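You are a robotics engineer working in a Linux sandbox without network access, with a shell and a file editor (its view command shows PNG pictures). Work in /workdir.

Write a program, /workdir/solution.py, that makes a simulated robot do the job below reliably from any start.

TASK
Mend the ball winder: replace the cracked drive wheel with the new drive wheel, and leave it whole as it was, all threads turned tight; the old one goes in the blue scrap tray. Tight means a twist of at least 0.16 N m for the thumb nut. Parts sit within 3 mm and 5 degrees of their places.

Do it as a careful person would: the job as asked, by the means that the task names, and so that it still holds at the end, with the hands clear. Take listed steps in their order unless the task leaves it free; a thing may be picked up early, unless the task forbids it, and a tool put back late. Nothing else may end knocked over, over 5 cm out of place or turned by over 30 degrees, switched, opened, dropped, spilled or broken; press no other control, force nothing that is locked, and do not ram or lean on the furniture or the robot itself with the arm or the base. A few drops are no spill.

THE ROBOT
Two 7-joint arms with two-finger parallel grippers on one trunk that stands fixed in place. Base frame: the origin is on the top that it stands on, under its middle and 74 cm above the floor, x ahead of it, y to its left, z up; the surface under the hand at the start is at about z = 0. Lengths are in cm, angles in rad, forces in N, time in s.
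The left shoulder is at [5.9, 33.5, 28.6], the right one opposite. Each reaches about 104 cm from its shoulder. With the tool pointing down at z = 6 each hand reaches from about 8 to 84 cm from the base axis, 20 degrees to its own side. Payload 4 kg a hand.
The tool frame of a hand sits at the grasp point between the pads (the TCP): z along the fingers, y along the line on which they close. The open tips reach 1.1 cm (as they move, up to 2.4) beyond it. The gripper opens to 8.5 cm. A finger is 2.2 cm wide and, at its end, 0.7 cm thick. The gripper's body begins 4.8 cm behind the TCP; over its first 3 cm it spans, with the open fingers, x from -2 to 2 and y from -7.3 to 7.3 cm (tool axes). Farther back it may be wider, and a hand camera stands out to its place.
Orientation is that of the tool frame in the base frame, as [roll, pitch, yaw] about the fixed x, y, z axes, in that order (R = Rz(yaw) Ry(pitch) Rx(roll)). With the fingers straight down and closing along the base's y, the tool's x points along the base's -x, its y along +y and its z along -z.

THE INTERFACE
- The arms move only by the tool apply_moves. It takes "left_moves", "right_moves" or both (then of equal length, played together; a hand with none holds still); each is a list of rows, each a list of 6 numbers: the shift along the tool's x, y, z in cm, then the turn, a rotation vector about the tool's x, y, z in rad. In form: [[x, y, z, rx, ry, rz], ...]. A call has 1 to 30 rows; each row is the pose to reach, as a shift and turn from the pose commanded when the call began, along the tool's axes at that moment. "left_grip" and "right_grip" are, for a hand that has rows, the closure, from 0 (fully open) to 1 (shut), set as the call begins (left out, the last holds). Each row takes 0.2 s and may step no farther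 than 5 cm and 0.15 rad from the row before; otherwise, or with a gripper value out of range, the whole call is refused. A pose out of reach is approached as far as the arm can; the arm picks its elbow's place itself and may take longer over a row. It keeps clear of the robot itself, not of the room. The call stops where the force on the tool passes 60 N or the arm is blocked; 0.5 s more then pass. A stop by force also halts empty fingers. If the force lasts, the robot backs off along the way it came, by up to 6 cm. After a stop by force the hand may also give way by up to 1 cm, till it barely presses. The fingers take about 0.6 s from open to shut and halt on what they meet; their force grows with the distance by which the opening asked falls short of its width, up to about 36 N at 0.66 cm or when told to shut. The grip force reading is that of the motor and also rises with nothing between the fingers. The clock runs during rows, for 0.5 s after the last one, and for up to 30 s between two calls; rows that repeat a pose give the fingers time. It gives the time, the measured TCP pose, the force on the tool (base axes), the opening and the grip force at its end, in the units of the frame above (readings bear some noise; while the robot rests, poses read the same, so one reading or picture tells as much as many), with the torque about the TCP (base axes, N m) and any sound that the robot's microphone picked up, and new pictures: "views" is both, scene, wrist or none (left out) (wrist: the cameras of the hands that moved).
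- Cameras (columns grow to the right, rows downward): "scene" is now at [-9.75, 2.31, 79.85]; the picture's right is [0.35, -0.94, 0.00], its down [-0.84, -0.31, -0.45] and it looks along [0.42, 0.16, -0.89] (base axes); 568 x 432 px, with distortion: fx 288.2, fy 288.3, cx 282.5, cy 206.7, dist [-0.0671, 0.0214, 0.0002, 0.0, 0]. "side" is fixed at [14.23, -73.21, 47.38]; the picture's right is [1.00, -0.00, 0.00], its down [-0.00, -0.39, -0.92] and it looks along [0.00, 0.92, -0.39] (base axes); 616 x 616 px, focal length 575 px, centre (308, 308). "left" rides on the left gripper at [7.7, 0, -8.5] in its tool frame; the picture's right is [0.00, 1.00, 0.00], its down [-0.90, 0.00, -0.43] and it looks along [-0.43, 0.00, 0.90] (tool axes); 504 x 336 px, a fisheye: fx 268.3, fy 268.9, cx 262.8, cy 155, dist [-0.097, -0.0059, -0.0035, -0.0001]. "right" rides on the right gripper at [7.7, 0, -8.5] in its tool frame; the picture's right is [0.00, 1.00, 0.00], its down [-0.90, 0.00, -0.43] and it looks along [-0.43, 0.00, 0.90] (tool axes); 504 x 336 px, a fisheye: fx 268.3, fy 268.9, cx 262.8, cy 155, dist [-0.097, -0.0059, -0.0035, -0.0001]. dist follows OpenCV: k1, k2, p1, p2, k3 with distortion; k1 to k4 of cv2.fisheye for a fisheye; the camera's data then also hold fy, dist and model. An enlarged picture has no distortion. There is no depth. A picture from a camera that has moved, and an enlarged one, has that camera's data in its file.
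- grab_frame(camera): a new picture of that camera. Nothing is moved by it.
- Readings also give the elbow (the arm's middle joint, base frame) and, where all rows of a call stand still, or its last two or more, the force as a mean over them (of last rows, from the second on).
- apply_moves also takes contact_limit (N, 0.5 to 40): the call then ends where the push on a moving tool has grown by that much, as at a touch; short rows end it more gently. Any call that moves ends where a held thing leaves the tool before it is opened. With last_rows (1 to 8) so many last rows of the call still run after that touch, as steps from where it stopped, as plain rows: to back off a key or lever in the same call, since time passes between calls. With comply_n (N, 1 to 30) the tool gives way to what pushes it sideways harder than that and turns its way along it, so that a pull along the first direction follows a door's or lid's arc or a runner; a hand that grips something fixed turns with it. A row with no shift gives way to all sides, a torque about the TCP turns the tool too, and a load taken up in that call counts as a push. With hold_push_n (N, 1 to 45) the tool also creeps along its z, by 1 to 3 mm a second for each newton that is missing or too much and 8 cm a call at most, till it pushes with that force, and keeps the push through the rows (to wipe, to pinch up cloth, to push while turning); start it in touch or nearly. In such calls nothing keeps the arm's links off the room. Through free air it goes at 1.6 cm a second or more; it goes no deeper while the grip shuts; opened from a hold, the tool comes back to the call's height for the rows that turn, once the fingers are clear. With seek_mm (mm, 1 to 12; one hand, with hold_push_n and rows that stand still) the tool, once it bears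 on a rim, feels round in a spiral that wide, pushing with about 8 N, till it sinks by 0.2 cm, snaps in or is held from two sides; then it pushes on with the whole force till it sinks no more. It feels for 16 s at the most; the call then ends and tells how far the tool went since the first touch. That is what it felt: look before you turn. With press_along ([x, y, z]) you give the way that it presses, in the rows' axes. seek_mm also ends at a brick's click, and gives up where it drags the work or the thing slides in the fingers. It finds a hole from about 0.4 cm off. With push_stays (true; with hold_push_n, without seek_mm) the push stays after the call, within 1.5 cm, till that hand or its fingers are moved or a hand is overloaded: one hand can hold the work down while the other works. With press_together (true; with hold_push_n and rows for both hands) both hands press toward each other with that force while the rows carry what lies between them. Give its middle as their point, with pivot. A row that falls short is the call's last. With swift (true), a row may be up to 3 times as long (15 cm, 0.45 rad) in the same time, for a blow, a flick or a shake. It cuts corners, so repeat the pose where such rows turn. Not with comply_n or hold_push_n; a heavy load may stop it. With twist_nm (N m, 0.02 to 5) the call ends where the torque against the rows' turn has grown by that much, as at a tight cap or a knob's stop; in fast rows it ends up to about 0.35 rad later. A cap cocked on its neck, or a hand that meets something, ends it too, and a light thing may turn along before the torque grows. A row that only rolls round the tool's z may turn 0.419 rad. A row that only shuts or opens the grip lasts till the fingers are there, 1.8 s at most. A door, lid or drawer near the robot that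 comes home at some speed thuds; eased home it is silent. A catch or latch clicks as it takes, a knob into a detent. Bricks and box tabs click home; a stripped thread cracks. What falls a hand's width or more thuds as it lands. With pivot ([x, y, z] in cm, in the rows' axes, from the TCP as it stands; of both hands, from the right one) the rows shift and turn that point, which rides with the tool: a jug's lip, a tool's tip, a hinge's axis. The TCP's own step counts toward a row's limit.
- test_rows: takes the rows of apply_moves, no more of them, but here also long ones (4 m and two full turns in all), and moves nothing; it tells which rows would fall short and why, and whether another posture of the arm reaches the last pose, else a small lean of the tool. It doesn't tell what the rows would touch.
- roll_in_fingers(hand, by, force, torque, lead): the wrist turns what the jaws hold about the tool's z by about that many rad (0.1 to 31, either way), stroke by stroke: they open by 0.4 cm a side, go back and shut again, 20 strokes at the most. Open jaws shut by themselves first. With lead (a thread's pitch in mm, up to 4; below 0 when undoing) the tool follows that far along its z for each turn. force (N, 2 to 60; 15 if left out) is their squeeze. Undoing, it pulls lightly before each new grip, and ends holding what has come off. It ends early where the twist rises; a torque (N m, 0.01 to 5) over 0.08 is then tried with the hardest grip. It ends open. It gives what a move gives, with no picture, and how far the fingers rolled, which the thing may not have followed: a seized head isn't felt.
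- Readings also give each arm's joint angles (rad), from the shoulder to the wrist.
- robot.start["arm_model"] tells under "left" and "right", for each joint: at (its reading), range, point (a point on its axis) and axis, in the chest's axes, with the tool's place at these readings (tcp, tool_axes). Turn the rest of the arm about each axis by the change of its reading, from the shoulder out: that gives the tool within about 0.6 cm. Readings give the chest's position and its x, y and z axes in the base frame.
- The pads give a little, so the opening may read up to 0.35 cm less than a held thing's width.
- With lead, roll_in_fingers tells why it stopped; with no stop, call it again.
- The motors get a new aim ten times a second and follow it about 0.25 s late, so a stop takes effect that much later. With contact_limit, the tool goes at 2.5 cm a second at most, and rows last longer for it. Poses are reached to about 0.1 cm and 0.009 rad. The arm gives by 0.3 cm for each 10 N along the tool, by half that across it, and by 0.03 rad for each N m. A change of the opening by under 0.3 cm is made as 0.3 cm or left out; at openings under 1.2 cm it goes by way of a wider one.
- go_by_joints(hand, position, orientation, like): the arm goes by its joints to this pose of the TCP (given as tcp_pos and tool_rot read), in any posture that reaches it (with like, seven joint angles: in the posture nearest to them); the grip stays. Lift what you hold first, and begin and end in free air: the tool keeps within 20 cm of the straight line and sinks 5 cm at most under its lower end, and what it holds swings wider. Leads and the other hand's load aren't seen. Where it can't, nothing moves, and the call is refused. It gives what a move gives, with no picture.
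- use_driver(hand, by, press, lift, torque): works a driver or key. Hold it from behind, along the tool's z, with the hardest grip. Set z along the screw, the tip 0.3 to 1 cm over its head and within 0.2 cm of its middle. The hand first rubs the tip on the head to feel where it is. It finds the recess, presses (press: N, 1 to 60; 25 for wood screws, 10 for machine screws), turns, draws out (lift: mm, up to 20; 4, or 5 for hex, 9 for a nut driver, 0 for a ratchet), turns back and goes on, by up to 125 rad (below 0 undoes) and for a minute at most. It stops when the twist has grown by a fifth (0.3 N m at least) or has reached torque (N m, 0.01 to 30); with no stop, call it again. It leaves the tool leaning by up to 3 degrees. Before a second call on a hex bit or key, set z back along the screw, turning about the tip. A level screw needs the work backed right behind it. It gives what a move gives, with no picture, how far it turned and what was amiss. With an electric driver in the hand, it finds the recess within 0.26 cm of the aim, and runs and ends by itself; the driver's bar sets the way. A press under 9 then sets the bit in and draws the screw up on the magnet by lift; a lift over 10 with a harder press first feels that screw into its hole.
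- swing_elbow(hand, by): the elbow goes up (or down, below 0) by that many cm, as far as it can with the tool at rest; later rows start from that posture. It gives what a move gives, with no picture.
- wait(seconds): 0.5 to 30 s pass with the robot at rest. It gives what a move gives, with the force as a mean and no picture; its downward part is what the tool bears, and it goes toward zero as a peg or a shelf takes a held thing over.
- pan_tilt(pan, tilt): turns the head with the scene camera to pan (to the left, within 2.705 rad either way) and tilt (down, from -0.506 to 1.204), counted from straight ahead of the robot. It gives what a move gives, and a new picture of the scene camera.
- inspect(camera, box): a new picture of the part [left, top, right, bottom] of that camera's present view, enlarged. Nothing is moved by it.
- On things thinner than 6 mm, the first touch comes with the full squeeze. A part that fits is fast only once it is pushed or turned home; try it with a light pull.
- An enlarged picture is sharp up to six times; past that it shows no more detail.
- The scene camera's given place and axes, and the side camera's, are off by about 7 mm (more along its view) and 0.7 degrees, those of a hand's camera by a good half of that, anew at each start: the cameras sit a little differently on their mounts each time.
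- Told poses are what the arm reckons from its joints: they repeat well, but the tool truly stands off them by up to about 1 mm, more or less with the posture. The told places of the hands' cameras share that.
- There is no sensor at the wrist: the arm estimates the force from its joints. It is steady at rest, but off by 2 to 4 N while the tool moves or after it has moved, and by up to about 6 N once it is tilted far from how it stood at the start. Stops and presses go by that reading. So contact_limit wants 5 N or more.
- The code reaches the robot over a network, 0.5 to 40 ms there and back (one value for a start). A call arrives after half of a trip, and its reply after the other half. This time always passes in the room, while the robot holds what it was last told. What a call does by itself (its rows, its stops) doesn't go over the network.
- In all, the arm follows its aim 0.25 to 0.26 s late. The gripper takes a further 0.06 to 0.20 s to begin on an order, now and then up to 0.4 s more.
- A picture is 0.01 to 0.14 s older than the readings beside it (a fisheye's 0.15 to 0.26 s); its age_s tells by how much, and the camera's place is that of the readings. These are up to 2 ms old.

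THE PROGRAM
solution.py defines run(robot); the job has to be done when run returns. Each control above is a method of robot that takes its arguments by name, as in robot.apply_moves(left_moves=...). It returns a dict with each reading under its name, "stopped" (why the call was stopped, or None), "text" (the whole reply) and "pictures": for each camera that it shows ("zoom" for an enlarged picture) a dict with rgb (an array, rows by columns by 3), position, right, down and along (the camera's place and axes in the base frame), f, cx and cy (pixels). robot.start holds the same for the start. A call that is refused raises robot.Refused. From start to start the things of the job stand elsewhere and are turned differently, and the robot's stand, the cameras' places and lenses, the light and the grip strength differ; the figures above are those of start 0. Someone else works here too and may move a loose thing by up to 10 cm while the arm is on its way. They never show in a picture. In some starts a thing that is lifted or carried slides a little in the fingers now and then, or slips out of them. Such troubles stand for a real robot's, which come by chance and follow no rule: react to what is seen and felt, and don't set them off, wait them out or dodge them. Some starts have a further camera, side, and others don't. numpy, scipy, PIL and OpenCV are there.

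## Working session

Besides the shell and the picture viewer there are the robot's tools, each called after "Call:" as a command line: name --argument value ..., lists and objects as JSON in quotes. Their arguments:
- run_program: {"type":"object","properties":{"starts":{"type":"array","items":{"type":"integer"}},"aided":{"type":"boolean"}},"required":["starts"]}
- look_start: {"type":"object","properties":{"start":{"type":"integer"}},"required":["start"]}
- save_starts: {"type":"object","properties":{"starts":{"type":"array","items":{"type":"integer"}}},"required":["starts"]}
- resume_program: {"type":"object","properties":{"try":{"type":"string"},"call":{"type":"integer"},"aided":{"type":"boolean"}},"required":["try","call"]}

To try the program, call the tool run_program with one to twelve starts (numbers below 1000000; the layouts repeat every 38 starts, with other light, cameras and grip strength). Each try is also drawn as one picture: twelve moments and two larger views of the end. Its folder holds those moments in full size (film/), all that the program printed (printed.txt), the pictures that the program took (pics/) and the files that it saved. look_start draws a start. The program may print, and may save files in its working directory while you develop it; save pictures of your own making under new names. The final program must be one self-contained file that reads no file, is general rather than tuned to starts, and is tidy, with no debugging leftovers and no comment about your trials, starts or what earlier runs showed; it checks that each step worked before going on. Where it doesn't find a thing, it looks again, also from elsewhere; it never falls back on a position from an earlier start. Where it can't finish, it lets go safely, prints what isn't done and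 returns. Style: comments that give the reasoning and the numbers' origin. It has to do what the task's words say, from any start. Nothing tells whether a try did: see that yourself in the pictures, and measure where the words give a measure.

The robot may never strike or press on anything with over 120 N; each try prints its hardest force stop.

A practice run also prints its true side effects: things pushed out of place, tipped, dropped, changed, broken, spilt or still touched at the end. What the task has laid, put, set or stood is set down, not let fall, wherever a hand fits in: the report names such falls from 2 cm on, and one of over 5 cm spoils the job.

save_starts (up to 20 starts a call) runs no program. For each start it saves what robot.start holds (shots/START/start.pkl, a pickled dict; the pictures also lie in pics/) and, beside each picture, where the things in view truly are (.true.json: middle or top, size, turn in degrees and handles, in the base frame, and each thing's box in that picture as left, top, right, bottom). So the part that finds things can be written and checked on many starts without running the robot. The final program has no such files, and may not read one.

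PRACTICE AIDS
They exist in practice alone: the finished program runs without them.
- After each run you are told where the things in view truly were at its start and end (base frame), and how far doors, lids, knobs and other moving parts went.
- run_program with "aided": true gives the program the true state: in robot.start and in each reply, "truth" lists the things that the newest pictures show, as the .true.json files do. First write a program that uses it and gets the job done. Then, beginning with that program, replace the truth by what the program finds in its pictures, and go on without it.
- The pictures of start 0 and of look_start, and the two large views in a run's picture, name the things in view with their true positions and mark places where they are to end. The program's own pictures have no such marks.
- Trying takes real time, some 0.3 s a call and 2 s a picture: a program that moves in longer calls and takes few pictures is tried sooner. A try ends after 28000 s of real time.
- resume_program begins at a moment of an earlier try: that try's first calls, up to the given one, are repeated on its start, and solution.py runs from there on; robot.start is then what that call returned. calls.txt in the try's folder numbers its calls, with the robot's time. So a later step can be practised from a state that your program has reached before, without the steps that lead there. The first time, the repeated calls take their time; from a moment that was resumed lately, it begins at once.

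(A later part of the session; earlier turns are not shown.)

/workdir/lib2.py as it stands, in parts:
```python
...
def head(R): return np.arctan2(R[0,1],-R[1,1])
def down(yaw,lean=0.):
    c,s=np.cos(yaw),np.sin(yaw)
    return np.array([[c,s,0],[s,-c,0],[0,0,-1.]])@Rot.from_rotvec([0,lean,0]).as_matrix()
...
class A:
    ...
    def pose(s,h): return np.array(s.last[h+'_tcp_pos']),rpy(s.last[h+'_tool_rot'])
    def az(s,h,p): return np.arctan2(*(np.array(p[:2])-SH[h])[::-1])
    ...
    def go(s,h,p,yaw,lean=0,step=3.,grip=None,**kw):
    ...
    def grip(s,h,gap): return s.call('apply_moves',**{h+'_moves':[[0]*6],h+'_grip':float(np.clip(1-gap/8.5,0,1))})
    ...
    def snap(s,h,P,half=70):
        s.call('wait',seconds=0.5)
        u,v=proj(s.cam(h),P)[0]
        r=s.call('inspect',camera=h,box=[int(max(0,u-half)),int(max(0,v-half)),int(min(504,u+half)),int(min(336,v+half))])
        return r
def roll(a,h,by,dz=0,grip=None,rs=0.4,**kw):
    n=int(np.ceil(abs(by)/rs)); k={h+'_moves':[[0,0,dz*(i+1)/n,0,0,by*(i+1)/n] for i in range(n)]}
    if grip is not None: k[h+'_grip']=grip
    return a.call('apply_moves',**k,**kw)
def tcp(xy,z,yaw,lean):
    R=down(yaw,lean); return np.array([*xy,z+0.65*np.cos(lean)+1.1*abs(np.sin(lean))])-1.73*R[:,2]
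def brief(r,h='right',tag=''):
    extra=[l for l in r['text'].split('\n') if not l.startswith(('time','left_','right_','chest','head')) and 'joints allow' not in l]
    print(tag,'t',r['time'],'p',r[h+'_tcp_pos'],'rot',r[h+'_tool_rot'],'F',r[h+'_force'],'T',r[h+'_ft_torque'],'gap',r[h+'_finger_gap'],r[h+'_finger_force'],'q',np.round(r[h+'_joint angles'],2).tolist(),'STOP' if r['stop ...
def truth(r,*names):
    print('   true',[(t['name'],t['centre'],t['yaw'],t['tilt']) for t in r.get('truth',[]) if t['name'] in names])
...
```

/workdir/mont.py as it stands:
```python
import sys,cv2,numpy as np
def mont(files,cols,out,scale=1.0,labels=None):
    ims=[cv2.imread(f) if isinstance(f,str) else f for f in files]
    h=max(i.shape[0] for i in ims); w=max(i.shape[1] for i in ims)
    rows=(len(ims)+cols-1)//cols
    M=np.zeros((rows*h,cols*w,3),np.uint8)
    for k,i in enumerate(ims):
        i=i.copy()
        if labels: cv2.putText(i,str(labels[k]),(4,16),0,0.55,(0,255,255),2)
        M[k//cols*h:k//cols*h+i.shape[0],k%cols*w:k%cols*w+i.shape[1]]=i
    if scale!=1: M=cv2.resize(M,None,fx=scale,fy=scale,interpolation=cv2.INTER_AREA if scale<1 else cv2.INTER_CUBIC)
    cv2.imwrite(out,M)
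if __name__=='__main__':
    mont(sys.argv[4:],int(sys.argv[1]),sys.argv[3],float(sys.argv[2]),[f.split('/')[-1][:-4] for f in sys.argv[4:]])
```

Call:
resume_program --try "007_start0" --call 65 --aided true

```text
start 0: the program ran to its end; ended at 242 s after 101 calls; force stops 0; side effects: ball winder wheel is still touched; picture: runs/008_start0/film.png
truly, at the start (base frame, cm): ball winder base middle [21.0, 12.3, 6.9], turned -40.0 degrees; drive wheel middle [14.3, -16.3, 1.4], turned 150.0 degrees; crank middle [27.4, 6.8, 6.6], turned -40.0 degrees; collar middle [25.4, 8.5, 6.1], turned -40.0 degrees; thumb nut middle [25.4, 8.5, 7.2], turned -40.0 degrees; cracked drive wheel middle [25.4, 8.5, 4.2], turned -40.0 degrees; blue scrap tray top [20.2, 35.0, 0.4], turned -90.0 degrees; wound wool ball middle [55.5, 60.0, 3.2], turned 10.0 degrees; wound wool ball middle [46.5, 43.0, 3.2], turned -40.0 degrees; wound wool ball middle [28.5, 58.0, 3.2], turned -90.0 degrees; leaflet middle [52.1, 5.0, 13.3], turned -84.0 degrees
truly, at the end (base frame, cm): ball winder base middle [21.0, 12.2, 6.9], turned -40.0 degrees; drive wheel middle [25.5, 8.4, 6.5], turned 140.0 degrees; crank middle [33.0, -25.7, 2.4], turned -40.0 degrees; collar middle [35.0, -14.0, 0.5], turned -41.0 degrees; thumb nut middle [30.0, -8.2, 0.7], turned 162.0 degrees; cracked drive wheel middle [20.3, 35.0, 1.8], turned 5.0 degrees; blue scrap tray top [20.2, 35.0, 0.4], turned -90.0 degrees; leaflet middle [52.1, 5.0, 13.3], turned -84.0 degrees; scrap tray middle [20.2, 35.0, 1.0], turned -90.0 degrees; wound wool ball middle [28.5, 58.0, 3.2], turned -90.0 degrees; wound wool ball middle [46.5, 43.0, 3.2], turned -40.0 degrees; wound wool ball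 middle [55.5, 60.0, 3.2], turned 10.0 degrees
, 1.8, 0.07, 1.18, -0.25]   
   true [('cracked drive wheel', [25.4, 8.5, 9.9], -40.0, 1)]
 t 195.8 p [22.7, 35.16, 20.54] rot [3.14, 0.419, 0.098] F [-0.4, -2.0, -0.2] T [0.38, -0.1, -0.28] gap 1.8 35.4 q [-0.02, 0.15, 0.12, 2.17, -0.0, 1.24, 0.04]   
put cracked drive wheel t 199.4 p [20.96, 35.03, 4.54] rot [-3.14, 0.417, 0.098] F [1.5, -1.2, 0.5] T [0.35, 0.26, -0.24] gap 1.8 36.5 q [-0.06, 0.57, 0.09, 2.42, -0.06, 0.57, 0.09] STOP stopped in row 6 (left hand): the force on the tool changed by as much as was asked; the commanded pose now lies on the row's line, as far along as the tool got ["stopped in row 6 (left hand): the force on the tool changed by as much as was asked; the commanded pose now lies on the row's line, as far along as the tool got"]
   true [('cracked drive wheel', [20.3, 35.0, 1.8], 5.0, 0)]
   true [('ball winder base', [21.0, 12.2, 6.9], -40.0, 0), ('drive wheel', [14.3, -16.3, 1.4], 150.0, 0), ('crank', [33.0, -25.7, 2.4], -40.0, 0), ('collar', [35.0, -14.0, 0.5], -41.0, 0), ('thumb nut', [30.0, -8.2, 0.7], 162.0, 0), ('cracked drive wheel', [20.3, 35.0, 1.8], 5.0, 0)]
drive wheel t 227.4 p [14.6, -15.87, 4.17] rot [3.14, 0.293, 1.037] F [0.4, 1.1, -0.3] T [-0.16, 0.18, -0.09] gap 1.8 35.9 q [0.62, 0.65, -0.62, 2.38, 0.58, 0.6, -0.7]   
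lifted t 229.7 p [14.54, -15.8, 12.61] rot [3.141, 0.297, 1.047] F [0.3, -0.7, -2.5] T [0.12, 0.12, -0.09] gap 1.8 35.9 q [0.4, 0.43, -0.88, 2.28, 0.33, 0.9, -0.48]   
   true [('drive wheel', [14.3, -16.3, 9.9], 150.0, 0)]
 t 236.2 p [25.71, 8.89, 12.66] rot [-3.14, 0.3, 0.878] F [0.1, 1.1, 0.4] T [-0.03, 0.06, -0.05] gap 1.8 35.7 q [0.73, 0.87, -0.7, 1.37, 0.4, 1.35, -0.56]   
   true [('drive wheel', [25.4, 8.4, 9.9], 140.0, 0)]
wheel on t 241.1 p [25.71, 8.87, 9.29] rot [-3.14, 0.3, 0.878] F [-0.5, -1.1, 0.4] T [0.13, 0.09, -0.01] gap 1.8 36.2 q [0.74, 0.91, -0.67, 1.4, 0.42, 1.28, -0.57] STOP stopped in row 17 (right hand): the force on the tool changed by as much as was asked; the commanded pose now lies on the row's line, as far along as the tool got ["stopped in row 17 (right hand): the force on the tool changed by as much as was asked; the commanded pose now lies on the row's line, as far along as the tool got"]
   true [('ball winder base', [21.0, 12.2, 6.9], -40.0, 0), ('drive wheel', [25.5, 8.4, 6.5], 140.0, 0)]
real {'apply_moves': [68, 114.80780816078186], 'wait': [15, 13.900923252105713], 'grab_frame': [2, 1.6650214195251465], 'inspect': [16, 10.291443586349487]} 140.78751349449158
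```

```bash
cd /workdir; d=$(ls -d runs/* | tail -1); cat $d/printed.txt | cut -c1-420; python3 mont.py 5 0.62 v/m.png $d/pics/*zoom*.png
```

```text
put thumb nut t 126.4 p [30.02, -8.06, 2.54] rot [3.138, -0.005, -0.697] F [-0.7, 0.4, 2.0] T [-0.12, 0.04, -0.19] gap 2.75 36.0 q [0.74, 0.61, -0.09, 2.18, 0.16, 0.35, -1.66] STOP stopped in row 6 (right hand): the force on the tool changed by as much as was asked; the commanded pose now lies on the row's line, as far along as the tool got ["stopped in row 6 (right hand): the force on the tool changed by as much as 
   true [('thumb nut', [30.0, -8.2, 0.7], 162.0, 0)]
collar t 135.1 p [25.37, 8.58, 8.18] rot [3.14, 0.0, -0.697] F [0.9, 0.1, 2.4] T [0.1, 0.07, -0.04] gap 2.6 35.3 q [1.03, 0.64, -0.16, 1.77, 0.14, 0.74, -1.95]   
lifted t 136.6 p [25.45, 8.5, 12.43] rot [3.14, 0.0, -0.697] F [1.3, -0.9, -0.6] T [0.12, 0.39, -0.17] gap 2.6 35.7 q [1.02, 0.57, -0.17, 1.73, 0.12, 0.85, -1.93]   
   true [('collar', [25.5, 8.4, 10.3], -40.0, 0)]
put collar t 143.1 p [35.05, -13.93, 2.57] rot [-3.14, 0.0, -0.693] F [0.2, 1.6, 2.3] T [-0.27, 0.04, -0.08] gap 2.6 36.2 q [0.52, 0.61, -0.07, 2.18, 0.12, 0.35, -1.39] STOP stopped in row 6 (right hand): the force on the tool changed by as much as was asked; the commanded pose now lies on the row's line, as far along as the tool got ["stopped in row 6 (right hand): the force on the tool changed by as much as was ask
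   true [('collar', [35.0, -14.0, 0.5], -41.0, 0)]
crank t 152.1 p [25.41, 8.52, 6.88] rot [-3.137, 0.0, -0.695] F [0.7, -0.9, 1.0] T [0.09, 0.13, -0.11] gap 3.19 36.2 q [1.04, 0.66, -0.13, 1.79, 0.13, 0.69, -1.94]   
lifted t 153.8 p [25.42, 8.47, 12.38] rot [3.14, 0.005, -0.695] F [0.3, 1.2, -1.8] T [-0.13, 0.16, -0.05] gap 3.19 36.0 q [1.02, 0.57, -0.15, 1.74, 0.1, 0.84, -1.92]   
   true [('crank', [27.4, 6.7, 12.0], -40.0, 1)]
put crank t 160.4 p [31.05, -23.96, 2.66] rot [3.142, -0.002, -0.702] F [0.1, 0.6, 0.5] T [-0.15, 0.07, -0.07] gap 3.19 35.4 q [0.33, 0.54, -0.01, 2.44, 0.05, 0.16, -1.09] STOP stopped in row 5 (right hand): the force on the tool changed by as much as was asked; the commanded pose now lies on the row's line, as far along as the tool got ["stopped in row 5 (right hand): the force on the tool changed by as much as was 
   true [('crank', [33.0, -25.7, 2.4], -40.0, 0)]
cracked drive wheel t 189.1 p [25.93, 8.04, 6.95] rot [-3.14, 0.415, -0.695] F [0.4, -0.4, 0.4] T [0.14, 0.04, -0.08] gap 1.8 36.0 q [0.67, 0.7, -0.25, 1.85, 0.1, 1.01, -0.27]   
lifted t 190.8 p [26.0, 8.05, 12.74] rot [3.138, 0.424, -0.697] F [0.2, -0.8, -1.0] T [0.2, 0.03, -0.14] gap 1.8 35.6 q [0.65, 0.6, -0.27, 1.8, 0.07, 1.18, -0.25]   
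   true [('cracked drive wheel', [25.4, 8.5, 9.9], -40.0, 1)]
 t 195.8 p [22.7, 35.16, 20.54] rot [3.14, 0.419, 0.098] F [-0.4, -2.0, -0.2] T [0.38, -0.1, -0.28] gap 1.8 35.4 q [-0.02, 0.15, 0.12, 2.17, -0.0, 1.24, 0.04]   
put cracked drive wheel t 199.4 p [20.96, 35.03, 4.54] rot [-3.14, 0.417, 0.098] F [1.5, -1.2, 0.5] T [0.35, 0.26, -0.24] gap 1.8 36.5 q [-0.06, 0.57, 0.09, 2.42, -0.06, 0.57, 0.09] STOP stopped in row 6 (left hand): the force on the tool changed by as much as was asked; the commanded pose now lies on the row's line, as far along as the tool got ["stopped in row 6 (left hand): the force on the tool changed by as much
   true [('cracked drive wheel', [20.3, 35.0, 1.8], 5.0, 0)]
   true [('ball winder base', [21.0, 12.2, 6.9], -40.0, 0), ('drive wheel', [14.3, -16.3, 1.4], 150.0, 0), ('crank', [33.0, -25.7, 2.4], -40.0, 0), ('collar', [35.0, -14.0, 0.5], -41.0, 0), ('thumb nut', [30.0, -8.2, 0.7], 162.0, 0), ('cracked drive wheel', [20.3, 35.0, 1.8], 5.0, 0)]
drive wheel t 227.4 p [14.6, -15.87, 4.17] rot [3.14, 0.293, 1.037] F [0.4, 1.1, -0.3] T [-0.16, 0.18, -0.09] gap 1.8 35.9 q [0.62, 0.65, -0.62, 2.38, 0.58, 0.6, -0.7]   
lifted t 229.7 p [14.54, -15.8, 12.61] rot [3.141, 0.297, 1.047] F [0.3, -0.7, -2.5] T [0.12, 0.12, -0.09] gap 1.8 35.9 q [0.4, 0.43, -0.88, 2.28, 0.33, 0.9, -0.48]   
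   true [('drive wheel', [14.3, -16.3, 9.9], 150.0, 0)]
 t 236.2 p [25.71, 8.89, 12.66] rot [-3.14, 0.3, 0.878] F [0.1, 1.1, 0.4] T [-0.03, 0.06, -0.05] gap 1.8 35.7 q [0.73, 0.87, -0.7, 1.37, 0.4, 1.35, -0.56]   
   true [('drive wheel', [25.4, 8.4, 9.9], 140.0, 0)]
wheel on t 241.1 p [25.71, 8.87, 9.29] rot [-3.14, 0.3, 0.878] F [-0.5, -1.1, 0.4] T [0.13, 0.09, -0.01] gap 1.8 36.2 q [0.74, 0.91, -0.67, 1.4, 0.42, 1.28, -0.57] STOP stopped in row 17 (right hand): the force on the tool changed by as much as was asked; the commanded pose now lies on the row's line, as far along as the tool got ["stopped in row 17 (right hand): the force on the tool changed by as much as was asked;
   true [('ball winder base', [21.0, 12.2, 6.9], -40.0, 0), ('drive wheel', [25.5, 8.4, 6.5], 140.0, 0)]
real {'apply_moves': [68, 114.80780816078186], 'wait': [15, 13.900923252105713], 'grab_frame': [2, 1.6650214195251465], 'inspect': [16, 10.291443586349487]} 140.78751349449158
```

View /workdir/v/m.png

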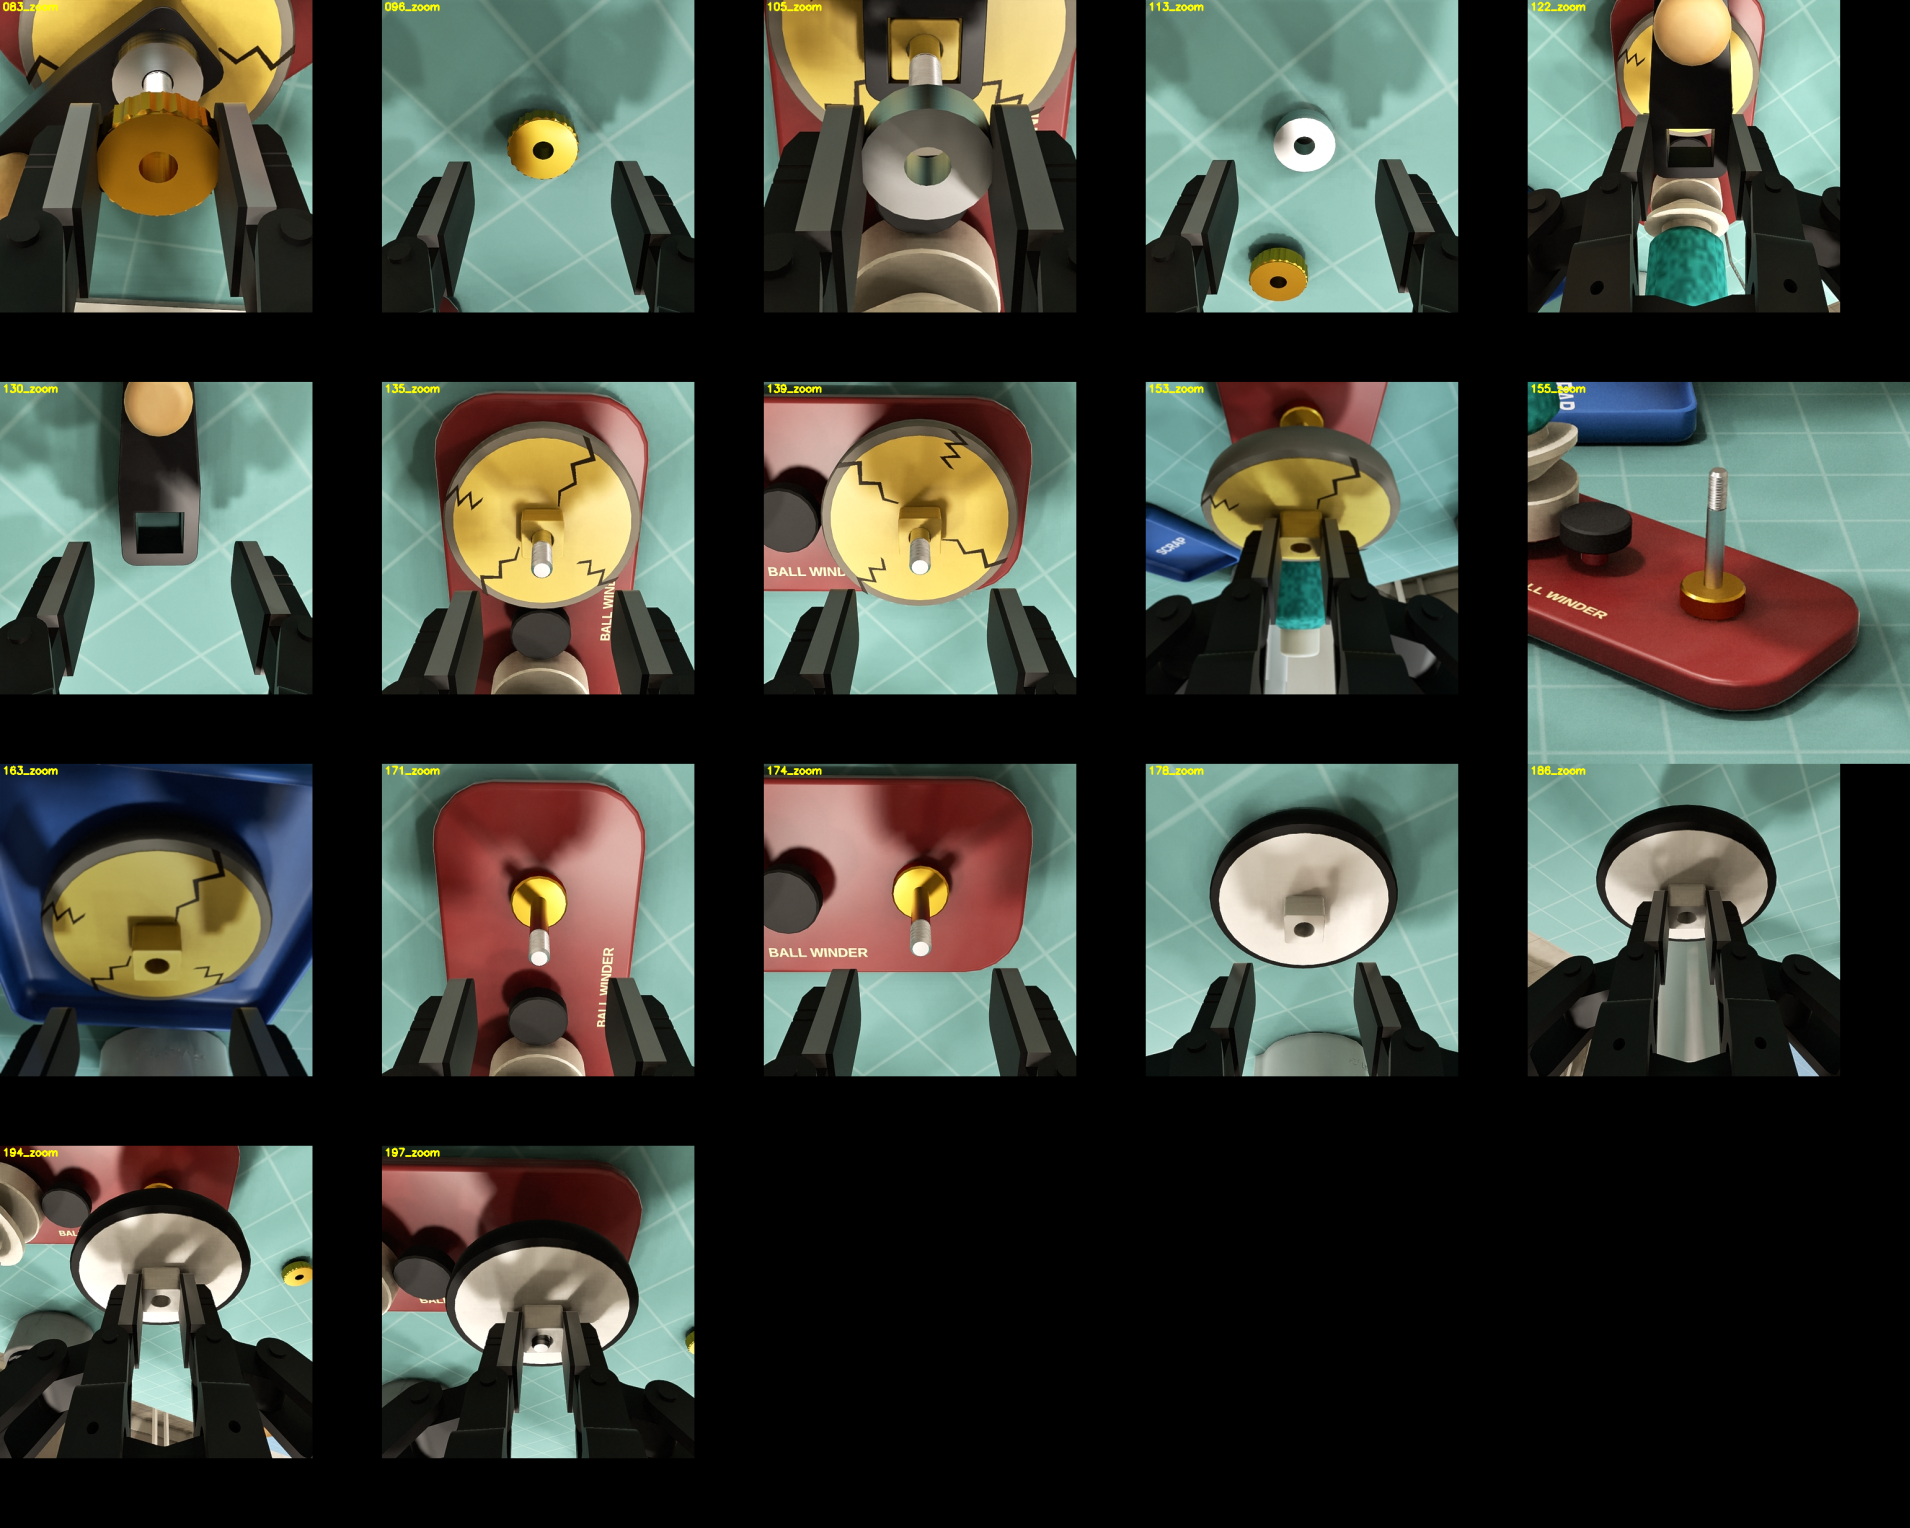

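```bash
cd /workdir; tail -4 runs/008_start0/calls.txt; python3 - <<'E'
s=open('lib2.py').read()
s=s.replace("'STOP' if r['stopped'] else '',r['stopped'] or '',extra or '')","'STOP' if r['stopped'] else '',[e[:230] for e in extra] or '')")
s=s.replace("def brief(","""def tcp(xy,z,yaw,lean):
    R=down(yaw,lean); return np.array([*xy,z+0.65*np.cos(lean)+1.1*abs(np.sin(lean))])-1.73*R[:,2]
def brief(""")
open('lib2.py','w').write(s)
E
cat lib2.py > solution.py; cat >> solution.py <<'E'
def main(a):
    a.secs=1500; a.budget=400
    h='right'; yaw=np.radians(-40); X=[25.38,8.57]
    def to(xy,z,n=1,yaw=yaw,lean=0,**k):
        for i in range(n): r=a.go(h,tcp(xy,z,yaw,lean),yaw,lean,**k)
        return r
    def take(xy,z,name,half=70,**k):
        to(xy,11,**k); to(xy,4,**k); a.snap(h,[*xy,1],100); to(xy,z,2,**k); brief(a.grip(h,0),h,name); to(xy,9,**k)
    k=dict(yaw=np.radians(50),lean=-0.3)
    brief(to(X,3.9,step=0.25,contact_limit=6,**k),h,'wheel on'); truth(a.snap(h,[*X,5],120),'drive wheel','ball winder base')
    brief(to(X,3.9,step=0.25,contact_limit=12,**k),h,'wheel on'); truth(a.snap(h,[*X,5],120),'drive wheel','ball winder base')
    a.grip(h,5); to(X,11,**k); to(X,11); truth(a.snap(h,[*X,5],90),'drive wheel')
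    take([31.05,-23.96],0.2,'crank'); to(X,9); to(X,8.6,2); truth(a.snap(h,[*X,8],110),'crank')
    brief(to(X,6.0,step=0.5,contact_limit=6),h,'crank mid'); to(X,6.0,2); truth(a.snap(h,[*X,7],90),'crank')
    brief(to(X,3.9,step=0.2,contact_limit=8),h,'crank on'); truth(a.snap(h,[*X,5],110),'crank','drive wheel','ball winder base')
    a.grip(h,5); to(X,11); a.snap(h,[*X,5],90)
    take([35.05,-13.93],0.15,'collar'); to([30,0],10); to(X,10); to(X,8.5,2); truth(a.snap(h,[*X,9],60),'collar')
    brief(to(X,5.3,step=0.25,contact_limit=8),h,'collar on'); truth(a.snap(h,[*X,6],70),'collar')
    a.grip(h,5); to(X,11); a.snap(h,[*X,5],90)
    take([30.02,-8.15],0.25,'thumb nut'); to([30,0],10); to(X,10); az=a.az(h,X); k=dict(yaw=az+2.2); to(X,8.6,3,**k); truth(a.snap(h,[*X,9],60),'thumb nut')
    brief(to(X,6.5,step=0.15,contact_limit=6,**k),h,'nut on'); truth(a.snap(h,[*X,8],70),'thumb nut')
    for i in range(12):
        brief(a.grip(h,0),h,'grip')
        r=roll(a,h,4.4,dz=4.4*0.125/6.283,twist_nm=0.1); brief(r,h,'turn')
        if i in (0,1,4) or r['stopped']: truth(a.snap(h,[*X,8],70),'thumb nut','ball winder base','crank')
        if r['stopped']: break
        a.grip(h,3.9); roll(a,h,-4.4)
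E
```

```text
163 237.2 s inspect
164 241.1 s apply_moves
165 242.1 s wait
166 242.1 s inspect
```

Call:
resume_program --try "008_start0" --call 166 --aided true

```text
start 0: the program ran to its end; ended at 339 s after 87 calls; force stops 0; side effects: ball winder nut is still touched; picture: runs/009_start0/film.png
truly, at the start (base frame, cm): ball winder base middle [21.0, 12.3, 6.9], turned -40.0 degrees; drive wheel middle [14.3, -16.3, 1.4], turned 150.0 degrees; crank middle [27.4, 6.8, 6.6], turned -40.0 degrees; collar middle [25.4, 8.5, 6.1], turned -40.0 degrees; thumb nut middle [25.4, 8.5, 7.2], turned -40.0 degrees; cracked drive wheel middle [25.4, 8.5, 4.2], turned -40.0 degrees; blue scrap tray top [20.2, 35.0, 0.4], turned -90.0 degrees; wound wool ball middle [55.5, 60.0, 3.2], turned 10.0 degrees; wound wool ball middle [46.5, 43.0, 3.2], turned -40.0 degrees; wound wool ball middle [28.5, 58.0, 3.2], turned -90.0 degrees; leaflet middle [52.1, 5.0, 13.3], turned -84.0 degrees
truly, at the end (base frame, cm): ball winder base middle [21.0, 12.2, 6.9], turned -40.0 degrees; drive wheel middle [25.4, 8.5, 4.2], turned 140.0 degrees; crank middle [27.4, 6.8, 6.6], turned -40.0 degrees; collar middle [25.4, 8.4, 6.1], turned -40.0 degrees; thumb nut middle [25.4, 8.5, 7.9], turned 20.0 degrees; cracked drive wheel middle [20.3, 35.0, 1.8], turned 5.0 degrees; blue scrap tray top [20.2, 35.0, 0.4], turned -90.0 degrees; leaflet middle [52.1, 5.0, 13.3], turned -84.0 degrees; scrap tray middle [20.2, 35.0, 1.0], turned -90.0 degrees; wound wool ball middle [28.5, 58.0, 3.2], turned -90.0 degrees; wound wool ball middle [46.5, 43.0, 3.2], turned -40.0 degrees; wound wool ball middle [55.5, 60.0, 3.2], turned 10.0 degrees
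 0), ('crank', [27.4, 6.9, 6.6], -40.0, 0)]
collar t 286.3 p [35.07, -13.89, 2.57] rot [3.14, -0.007, -0.703] F [0.1, 0.5, 1.4] T [-0.01, 0.1, -0.02] gap 2.6 36.2 q [0.51, 0.61, -0.09, 2.18, 0.18, 0.35, -1.46]  
   true [('collar', [25.5, 8.5, 8.7], -40.0, 1)]
collar on t 296.2 p [25.36, 8.56, 8.17] rot [-3.142, -0.005, -0.696] F [0.5, -0.3, 1.6] T [0.08, 0.17, -0.03] gap 2.6 35.9 q [1.03, 0.64, -0.16, 1.77, 0.15, 0.74, -1.96] STOP ["stopped in row 13 (right hand): the force on the tool changed by as much as was asked; the commanded pose now lies on the row's line, as far along as the tool got"]
   true [('collar', [25.4, 8.5, 6.1], -40.0, 0)]
thumb nut t 307.4 p [30.02, -8.04, 2.61] rot [-3.136, -0.002, -0.704] F [0.5, 1.6, 0.2] T [-0.2, 0.1, -0.11] gap 2.75 35.6 q [0.75, 0.61, -0.07, 2.19, 0.13, 0.34, -1.64]  
   true [('thumb nut', [25.5, 8.5, 9.0], 34.0, 0)]
nut on t 323.0 p [25.4, 8.59, 9.87] rot [3.14, -0.005, -2.953] F [-0.2, -0.3, 1.9] T [0.06, 0.14, -0.02] gap 2.75 36.1 q [0.48, 0.95, -1.15, 1.74, 0.95, 1.13, 1.39] STOP ["stopped in row 11 (right hand): the force on the tool changed by as much as was asked; the commanded pose now lies on the row's line, as far along as the tool got"]
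   true [('thumb nut', [25.4, 8.5, 8.0], 33.0, 0)]
grip t 324.8 p [25.4, 8.6, 9.87] rot [3.142, -0.005, -2.953] F [0.3, -0.9, 1.4] T [0.26, 0.27, -0.03] gap 2.75 35.6 q [0.49, 0.95, -1.15, 1.73, 0.95, 1.13, 1.39]  
turn t 328.6 p [25.36, 8.56, 9.78] rot [-3.141, -0.002, -1.07] F [-1.5, 0.6, -0.6] T [-0.03, -0.15, -0.07] gap 2.75 35.9 q [1.79, 0.84, 1.09, 1.79, -0.85, 1.07, -1.44]  
   true [('ball winder base', [21.0, 12.2, 6.9], -40.0, 0), ('crank', [27.4, 6.8, 6.6], -40.0, 0), ('thumb nut', [25.4, 8.5, 7.9], 141.0, 0)]
grip t 335.2 p [25.4, 8.55, 9.82] rot [3.14, 0.002, -2.953] F [-0.3, 0.3, 2.0] T [-0.02, 0.23, -0.11] gap 2.97 35.9 q [0.49, 0.94, -1.15, 1.74, 0.96, 1.13, 1.38]  
turn t 337.9 p [25.39, 8.53, 9.75] rot [-3.138, 0.005, 1.216] F [1.1, -0.7, 0.7] T [-0.06, 0.15, -0.03] gap 2.97 35.5 q [1.26, 0.61, 0.2, 1.77, -0.16, 0.79, 0.23] STOP ['stopped in row 7 (right hand): the torque grew by the amount asked; the commanded pose is now the measured one']
   true [('ball winder base', [21.0, 12.2, 6.9], -40.0, 0), ('crank', [27.4, 6.8, 6.6], -40.0, 0), ('thumb nut', [25.4, 8.5, 7.9], 20.0, 0)]
real {'apply_moves': [52, 99.52813696861267], 'wait': [17, 21.02828097343445], 'grab_frame': [1, 0.9186456203460693], 'inspect': [17, 10.183379650115967]} 131.7383267879486
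```

```bash
cd /workdir; d=$(ls -d runs/* | tail -1); cat $d/printed.txt | sed 's/; the commanded pose.*//' | cut -c1-330; python3 mont.py 6 0.55 v/m.png $d/pics/*zoom*.png
```

```text
wheel on t 243.3 p [25.69, 8.86, 9.27] rot [-3.14, 0.3, 0.878] F [-0.5, -1.3, 0.2] T [0.13, 0.09, -0.02] gap 1.8 35.2 q [0.74, 0.91, -0.67, 1.4, 0.42, 1.28, -0.57] STOP ["stopped in row 3 (right hand): the force on the tool changed by as much as was asked
   true [('ball winder base', [21.0, 12.2, 6.9], -40.0, 0), ('drive wheel', [25.4, 8.4, 6.5], 140.0, 0)]
wheel on t 245.7 p [25.7, 8.87, 9.27] rot [-3.14, 0.302, 0.88] F [-0.9, -0.6, 1.9] T [0.17, -0.02, 0.03] gap 1.8 35.9 q [0.74, 0.91, -0.66, 1.4, 0.42, 1.28, -0.57] STOP ["stopped in row 4 (right hand): the force on the tool changed by as much as was asked
   true [('ball winder base', [21.0, 12.2, 6.9], -40.0, 0), ('drive wheel', [25.5, 8.4, 6.5], 140.0, 0)]
   true [('drive wheel', [25.4, 8.4, 4.2], 140.0, 0)]
crank t 261.1 p [31.04, -24.0, 2.59] rot [3.14, -0.002, -0.703] F [0.8, 1.6, 1.4] T [-0.16, 0.17, -0.1] gap 3.19 36.0 q [0.3, 0.55, -0.05, 2.44, 0.17, 0.16, -1.22]  
   true [('crank', [27.4, 6.9, 10.9], -39.0, 0)]
crank mid t 269.3 p [25.36, 8.58, 8.34] rot [3.14, -0.002, -0.696] F [-0.1, 0.5, 1.2] T [-0.06, 0.04, -0.01] gap 3.19 36.3 q [1.01, 0.64, -0.19, 1.77, 0.17, 0.75, -1.98]  
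   true [('crank', [27.4, 6.8, 8.2], -39.0, 0)]
crank on t 274.5 p [25.42, 8.6, 6.81] rot [3.142, -0.002, -0.703] F [-1.1, -0.1, 2.0] T [0.0, -0.04, -0.1] gap 3.19 35.5 q [1.02, 0.67, -0.18, 1.78, 0.17, 0.7, -1.99] STOP ["stopped in row 11 (right hand): the force on the tool changed by as much as was asked
   true [('ball winder base', [21.0, 12.2, 6.9], -40.0, 0), ('drive wheel', [25.4, 8.5, 4.2], 140.0, 0), ('crank', [27.4, 6.9, 6.6], -40.0, 0)]
collar t 286.3 p [35.07, -13.89, 2.57] rot [3.14, -0.007, -0.703] F [0.1, 0.5, 1.4] T [-0.01, 0.1, -0.02] gap 2.6 36.2 q [0.51, 0.61, -0.09, 2.18, 0.18, 0.35, -1.46]  
   true [('collar', [25.5, 8.5, 8.7], -40.0, 1)]
collar on t 296.2 p [25.36, 8.56, 8.17] rot [-3.142, -0.005, -0.696] F [0.5, -0.3, 1.6] T [0.08, 0.17, -0.03] gap 2.6 35.9 q [1.03, 0.64, -0.16, 1.77, 0.15, 0.74, -1.96] STOP ["stopped in row 13 (right hand): the force on the tool changed by as much as was asked
   true [('collar', [25.4, 8.5, 6.1], -40.0, 0)]
thumb nut t 307.4 p [30.02, -8.04, 2.61] rot [-3.136, -0.002, -0.704] F [0.5, 1.6, 0.2] T [-0.2, 0.1, -0.11] gap 2.75 35.6 q [0.75, 0.61, -0.07, 2.19, 0.13, 0.34, -1.64]  
   true [('thumb nut', [25.5, 8.5, 9.0], 34.0, 0)]
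nut on t 323.0 p [25.4, 8.59, 9.87] rot [3.14, -0.005, -2.953] F [-0.2, -0.3, 1.9] T [0.06, 0.14, -0.02] gap 2.75 36.1 q [0.48, 0.95, -1.15, 1.74, 0.95, 1.13, 1.39] STOP ["stopped in row 11 (right hand): the force on the tool changed by as much as was asked
   true [('thumb nut', [25.4, 8.5, 8.0], 33.0, 0)]
grip t 324.8 p [25.4, 8.6, 9.87] rot [3.142, -0.005, -2.953] F [0.3, -0.9, 1.4] T [0.26, 0.27, -0.03] gap 2.75 35.6 q [0.49, 0.95, -1.15, 1.73, 0.95, 1.13, 1.39]  
turn t 328.6 p [25.36, 8.56, 9.78] rot [-3.141, -0.002, -1.07] F [-1.5, 0.6, -0.6] T [-0.03, -0.15, -0.07] gap 2.75 35.9 q [1.79, 0.84, 1.09, 1.79, -0.85, 1.07, -1.44]  
   true [('ball winder base', [21.0, 12.2, 6.9], -40.0, 0), ('crank', [27.4, 6.8, 6.6], -40.0, 0), ('thumb nut', [25.4, 8.5, 7.9], 141.0, 0)]
grip t 335.2 p [25.4, 8.55, 9.82] rot [3.14, 0.002, -2.953] F [-0.3, 0.3, 2.0] T [-0.02, 0.23, -0.11] gap 2.97 35.9 q [0.49, 0.94, -1.15, 1.74, 0.96, 1.13, 1.38]  
turn t 337.9 p [25.39, 8.53, 9.75] rot [-3.138, 0.005, 1.216] F [1.1, -0.7, 0.7] T [-0.06, 0.15, -0.03] gap 2.97 35.5 q [1.26, 0.61, 0.2, 1.77, -0.16, 0.79, 0.23] STOP ['stopped in row 7 (right hand): the torque grew by the amount asked
   true [('ball winder base', [21.0, 12.2, 6.9], -40.0, 0), ('crank', [27.4, 6.8, 6.6], -40.0, 0), ('thumb nut', [25.4, 8.5, 7.9], 20.0, 0)]
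real {'apply_moves': [52, 99.52813696861267], 'wait': [17, 21.02828097343445], 'grab_frame': [1, 0.9186456203460693], 'inspect': [17, 10.183379650115967]} 131.7383267879486
```

View /workdir/v/m.png

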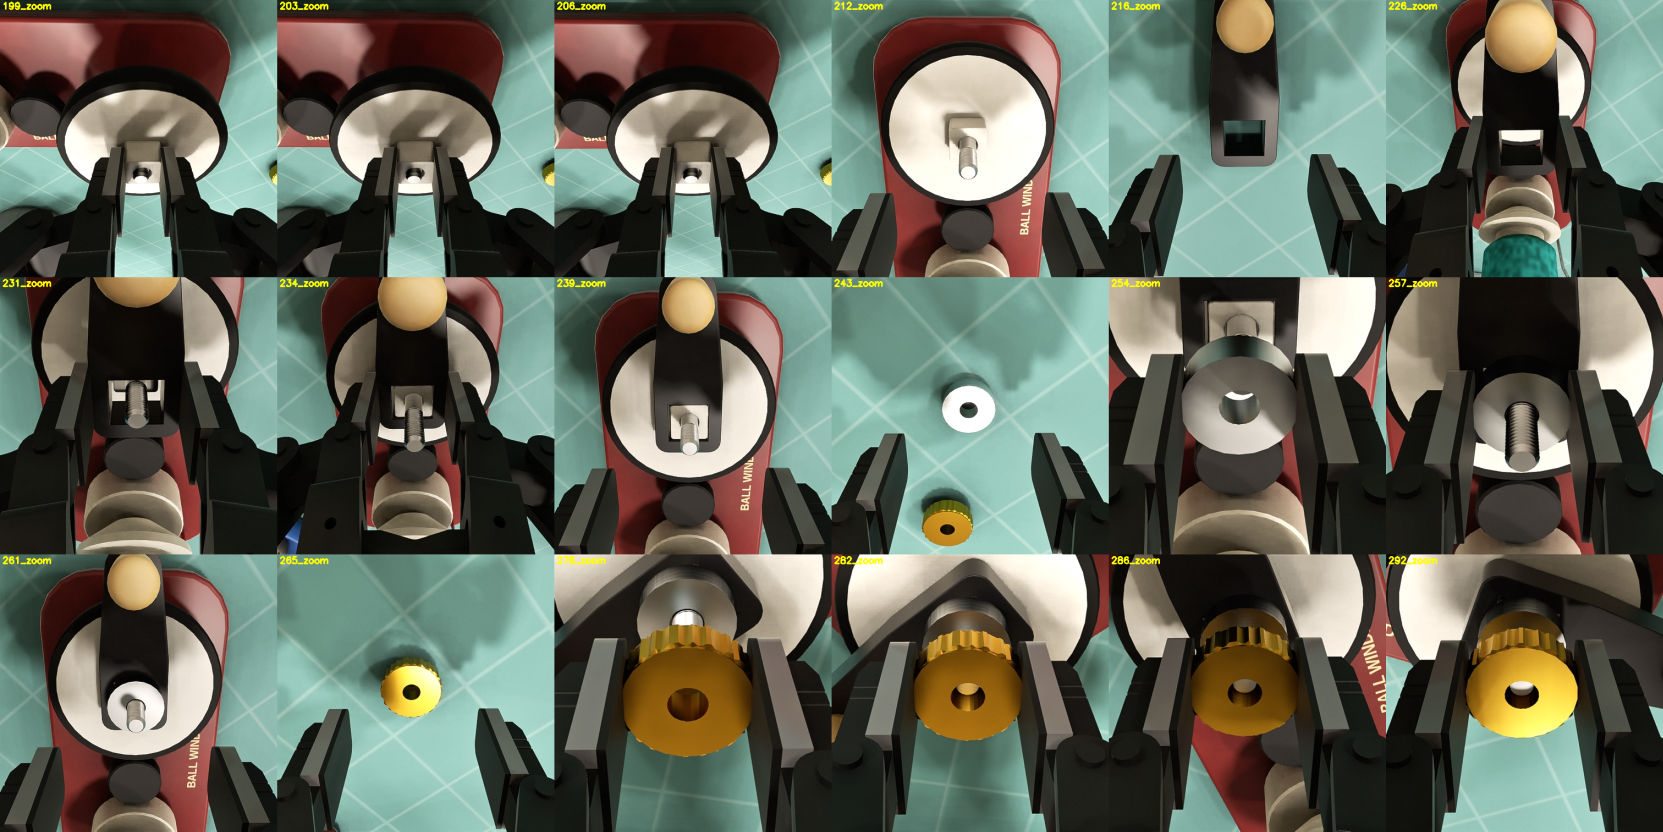

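```bash
cd /workdir; tail -2 runs/009_start0/calls.txt; cat lib2.py > solution.py; cat >> solution.py <<'E'
def main(a):
    a.secs=1500; a.budget=400
    h='right'; X=[25.38,8.57]; az=a.az(h,X)
    a.grip(h,3.9); roll(a,h,-2.1)
    for i in range(6):
        a.grip(h,0)
        r=roll(a,h,4.4,dz=4.4*0.125/6.283)
        a.grip(h,3.9); roll(a,h,-4.4 if i<5 else -3.6)
    truth(a.snap(h,[*X,8],70),'thumb nut','ball winder base','crank')
    tot=32.9
    for j in range(3):
        r=a.grip(h,0); print('T0',r[h+'_ft_torque'])
        for i in range(14):
            r=roll(a,h,0.2,dz=0.2*0.125/6.283); tot+=0.2
            ex=[l for l in r['text'].split('\n') if not l.startswith(('time','left_','right_','chest','head')) and 'joints allow' not in l]
            print(round(tot,1),r[h+'_ft_torque'][2],r[h+'_force'],round(head(a.pose(h)[1]),3),r[h+'_tcp_pos'][2],ex)
            if abs(r[h+'_ft_torque'][2])>0.8: return truth(a.snap(h,[*X,8],70),'thumb nut','ball winder base','crank')
        r=a.grip(h,3.9); print('T open',r[h+'_ft_torque']); truth(a.snap(h,[*X,8],70),'thumb nut','ball winder base','crank'); roll(a,h,-2.8)
E
```

```text
252 339.0 s wait
253 339.0 s inspect
```

Call:
resume_program --try "009_start0" --call 253 --aided true

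```text
start 0: the program ran to its end; ended at 455 s after 86 calls; force stops 0; side effects: none; picture: runs/010_start0/film.png
truly, at the start (base frame, cm): ball winder base middle [21.0, 12.3, 6.9], turned -40.0 degrees; drive wheel middle [14.3, -16.3, 1.4], turned 150.0 degrees; crank middle [27.4, 6.8, 6.6], turned -40.0 degrees; collar middle [25.4, 8.5, 6.1], turned -40.0 degrees; thumb nut middle [25.4, 8.5, 7.2], turned -40.0 degrees; cracked drive wheel middle [25.4, 8.5, 4.2], turned -40.0 degrees; blue scrap tray top [20.2, 35.0, 0.4], turned -90.0 degrees; wound wool ball middle [55.5, 60.0, 3.2], turned 10.0 degrees; wound wool ball middle [46.5, 43.0, 3.2], turned -40.0 degrees; wound wool ball middle [28.5, 58.0, 3.2], turned -90.0 degrees; leaflet middle [52.1, 5.0, 13.3], turned -84.0 degrees
truly, at the end (base frame, cm): ball winder base middle [20.8, 12.0, 6.9], turned -43.0 degrees; drive wheel middle [25.0, 8.2, 4.2], turned 138.0 degrees; crank middle [27.0, 6.4, 6.6], turned -42.0 degrees; collar middle [25.0, 8.1, 6.1], turned -43.0 degrees; thumb nut middle [25.0, 8.1, 7.2], turned 31.0 degrees; cracked drive wheel middle [20.3, 35.0, 1.8], turned 5.0 degrees; blue scrap tray top [20.2, 35.0, 0.4], turned -90.0 degrees; leaflet middle [52.1, 5.0, 13.3], turned -84.0 degrees; scrap tray middle [20.2, 35.0, 1.0], turned -90.0 degrees; wound wool ball middle [28.5, 58.0, 3.2], turned -90.0 degrees; wound wool ball middle [46.5, 43.0, 3.2], turned -40.0 degrees; wound wool ball middle [55.5, 60.0, 3.2], turned 10.0 degrees
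1 -0.09 [-1.9, -2.2, 2.0] 2.325 9.15 []
33.3 0.05 [-1.0, -1.5, 0.9] 2.126 9.15 []
33.5 -0.07 [-3.0, -3.3, 1.4] 1.919 9.15 []
33.7 0.01 [-1.8, -0.2, 1.3] 1.723 9.14 []
33.9 0.0 [-1.9, -1.2, 0.2] 1.522 9.14 []
34.1 -0.06 [-1.6, 1.5, 1.3] 1.327 9.14 []
34.3 -0.02 [-3.0, -1.5, 2.1] 1.126 9.13 []
34.5 0.0 [-1.4, -0.6, 2.0] 0.924 9.13 []
34.7 -0.03 [-4.3, -0.4, -0.3] 0.726 9.13 []
34.9 -0.03 [-1.1, 0.0, 1.1] 0.526 9.12 []
35.1 -0.02 [-2.3, -0.2, 0.0] 0.326 9.12 []
35.3 0.01 [-2.2, -1.3, 1.3] 0.124 9.11 []
35.5 -0.05 [-2.3, -1.7, 1.8] -0.077 9.11 []
35.7 -0.13 [-3.2, -1.1, 0.5] -0.272 9.11 []
T open [-0.06, -0.2, -0.12]
   true [('ball winder base', [21.0, 12.1, 6.9], -41.0, 0), ('crank', [27.3, 6.7, 6.6], -41.0, 0), ('thumb nut', [25.3, 8.3, 7.3], 159.0, 0)]
T0 [-0.2, 0.25, -0.04]
35.9 0.03 [-1.2, -3.8, 1.9] 2.323 9.17 []
36.1 -0.16 [-0.5, -3.4, 3.0] 2.126 9.17 []
36.3 -0.05 [-1.8, -3.9, 1.1] 1.927 9.17 []
36.5 -0.07 [-1.0, -4.3, 0.8] 1.728 9.15 []
36.7 0.02 [-1.2, -4.0, 1.6] 1.524 9.15 []
36.9 0.0 [-1.9, -3.4, 0.2] 1.325 9.14 []
37.1 -0.01 [0.3, -3.1, -0.7] 1.124 9.14 []
37.3 -0.11 [-2.4, -3.4, 2.0] 0.925 9.13 []
37.5 -0.01 [-2.3, -3.8, 1.9] 0.725 9.13 []
37.7 0.1 [-1.8, -0.8, -0.4] 0.53 9.12 []
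37.9 0.06 [-1.8, -0.3, 1.7] 0.335 9.12 []
38.1 0.44 [-0.6, -0.8, -0.4] 0.142 9.11 []
38.3 0.31 [3.8, 0.0, 0.6] -0.068 9.06 []
38.5 0.23 [1.2, -2.6, 0.0] -0.271 9.06 []
T open [0.09, -0.12, -0.08]
   true [('ball winder base', [21.0, 12.1, 6.9], -41.0, 0), ('crank', [27.3, 6.7, 6.6], -41.0, 0), ('thumb nut', [25.3, 8.3, 7.2], 32.0, 0)]
T0 [-0.04, 0.14, -0.07]
38.7 0.48 [-1.4, -2.0, 0.3] 2.332 9.1 []
38.9 0.15 [-1.3, 0.3, 0.5] 2.126 9.06 []
39.1 -0.05 [-3.3, -0.1, -0.1] 1.924 9.06 []
39.3 0.32 [-1.6, -1.1, 0.8] 1.733 9.07 []
39.5 0.43 [-2.5, -0.5, 0.0] 1.536 9.08 []
39.7 0.18 [-2.2, 0.9, 1.4] 1.332 9.07 []
39.9 -0.12 [-2.1, 1.2, 0.8] 1.119 9.07 []
40.1 0.23 [1.0, 1.0, -2.4] 0.936 9.09 []
40.3 0.4 [-0.2, -1.2, -2.0] 0.733 9.07 []
40.5 0.11 [1.8, -0.5, -2.2] 0.527 9.06 []
40.7 -0.01 [-0.5, -1.2, -2.0] 0.321 9.06 []
40.9 0.28 [1.4, -2.2, -2.7] 0.134 9.11 []
41.1 0.39 [3.3, -5.7, -0.1] -0.066 9.08 []
41.3 0.29 [0.6, -6.9, -0.3] -0.272 9.08 []
T open [0.07, 0.13, -0.08]
   true [('ball winder base', [20.8, 12.0, 6.9], -43.0, 0), ('crank', [27.0, 6.4, 6.6], -42.0, 0), ('thumb nut', [25.0, 8.1, 7.2], 31.0, 0)]
real {'apply_moves': [77, 169.55088329315186], 'wait': [4, 2.4846255779266357], 'grab_frame': [1, 0.54768967628479], 'inspect': [4, 2.0201220512390137]} 174.6528000831604
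```

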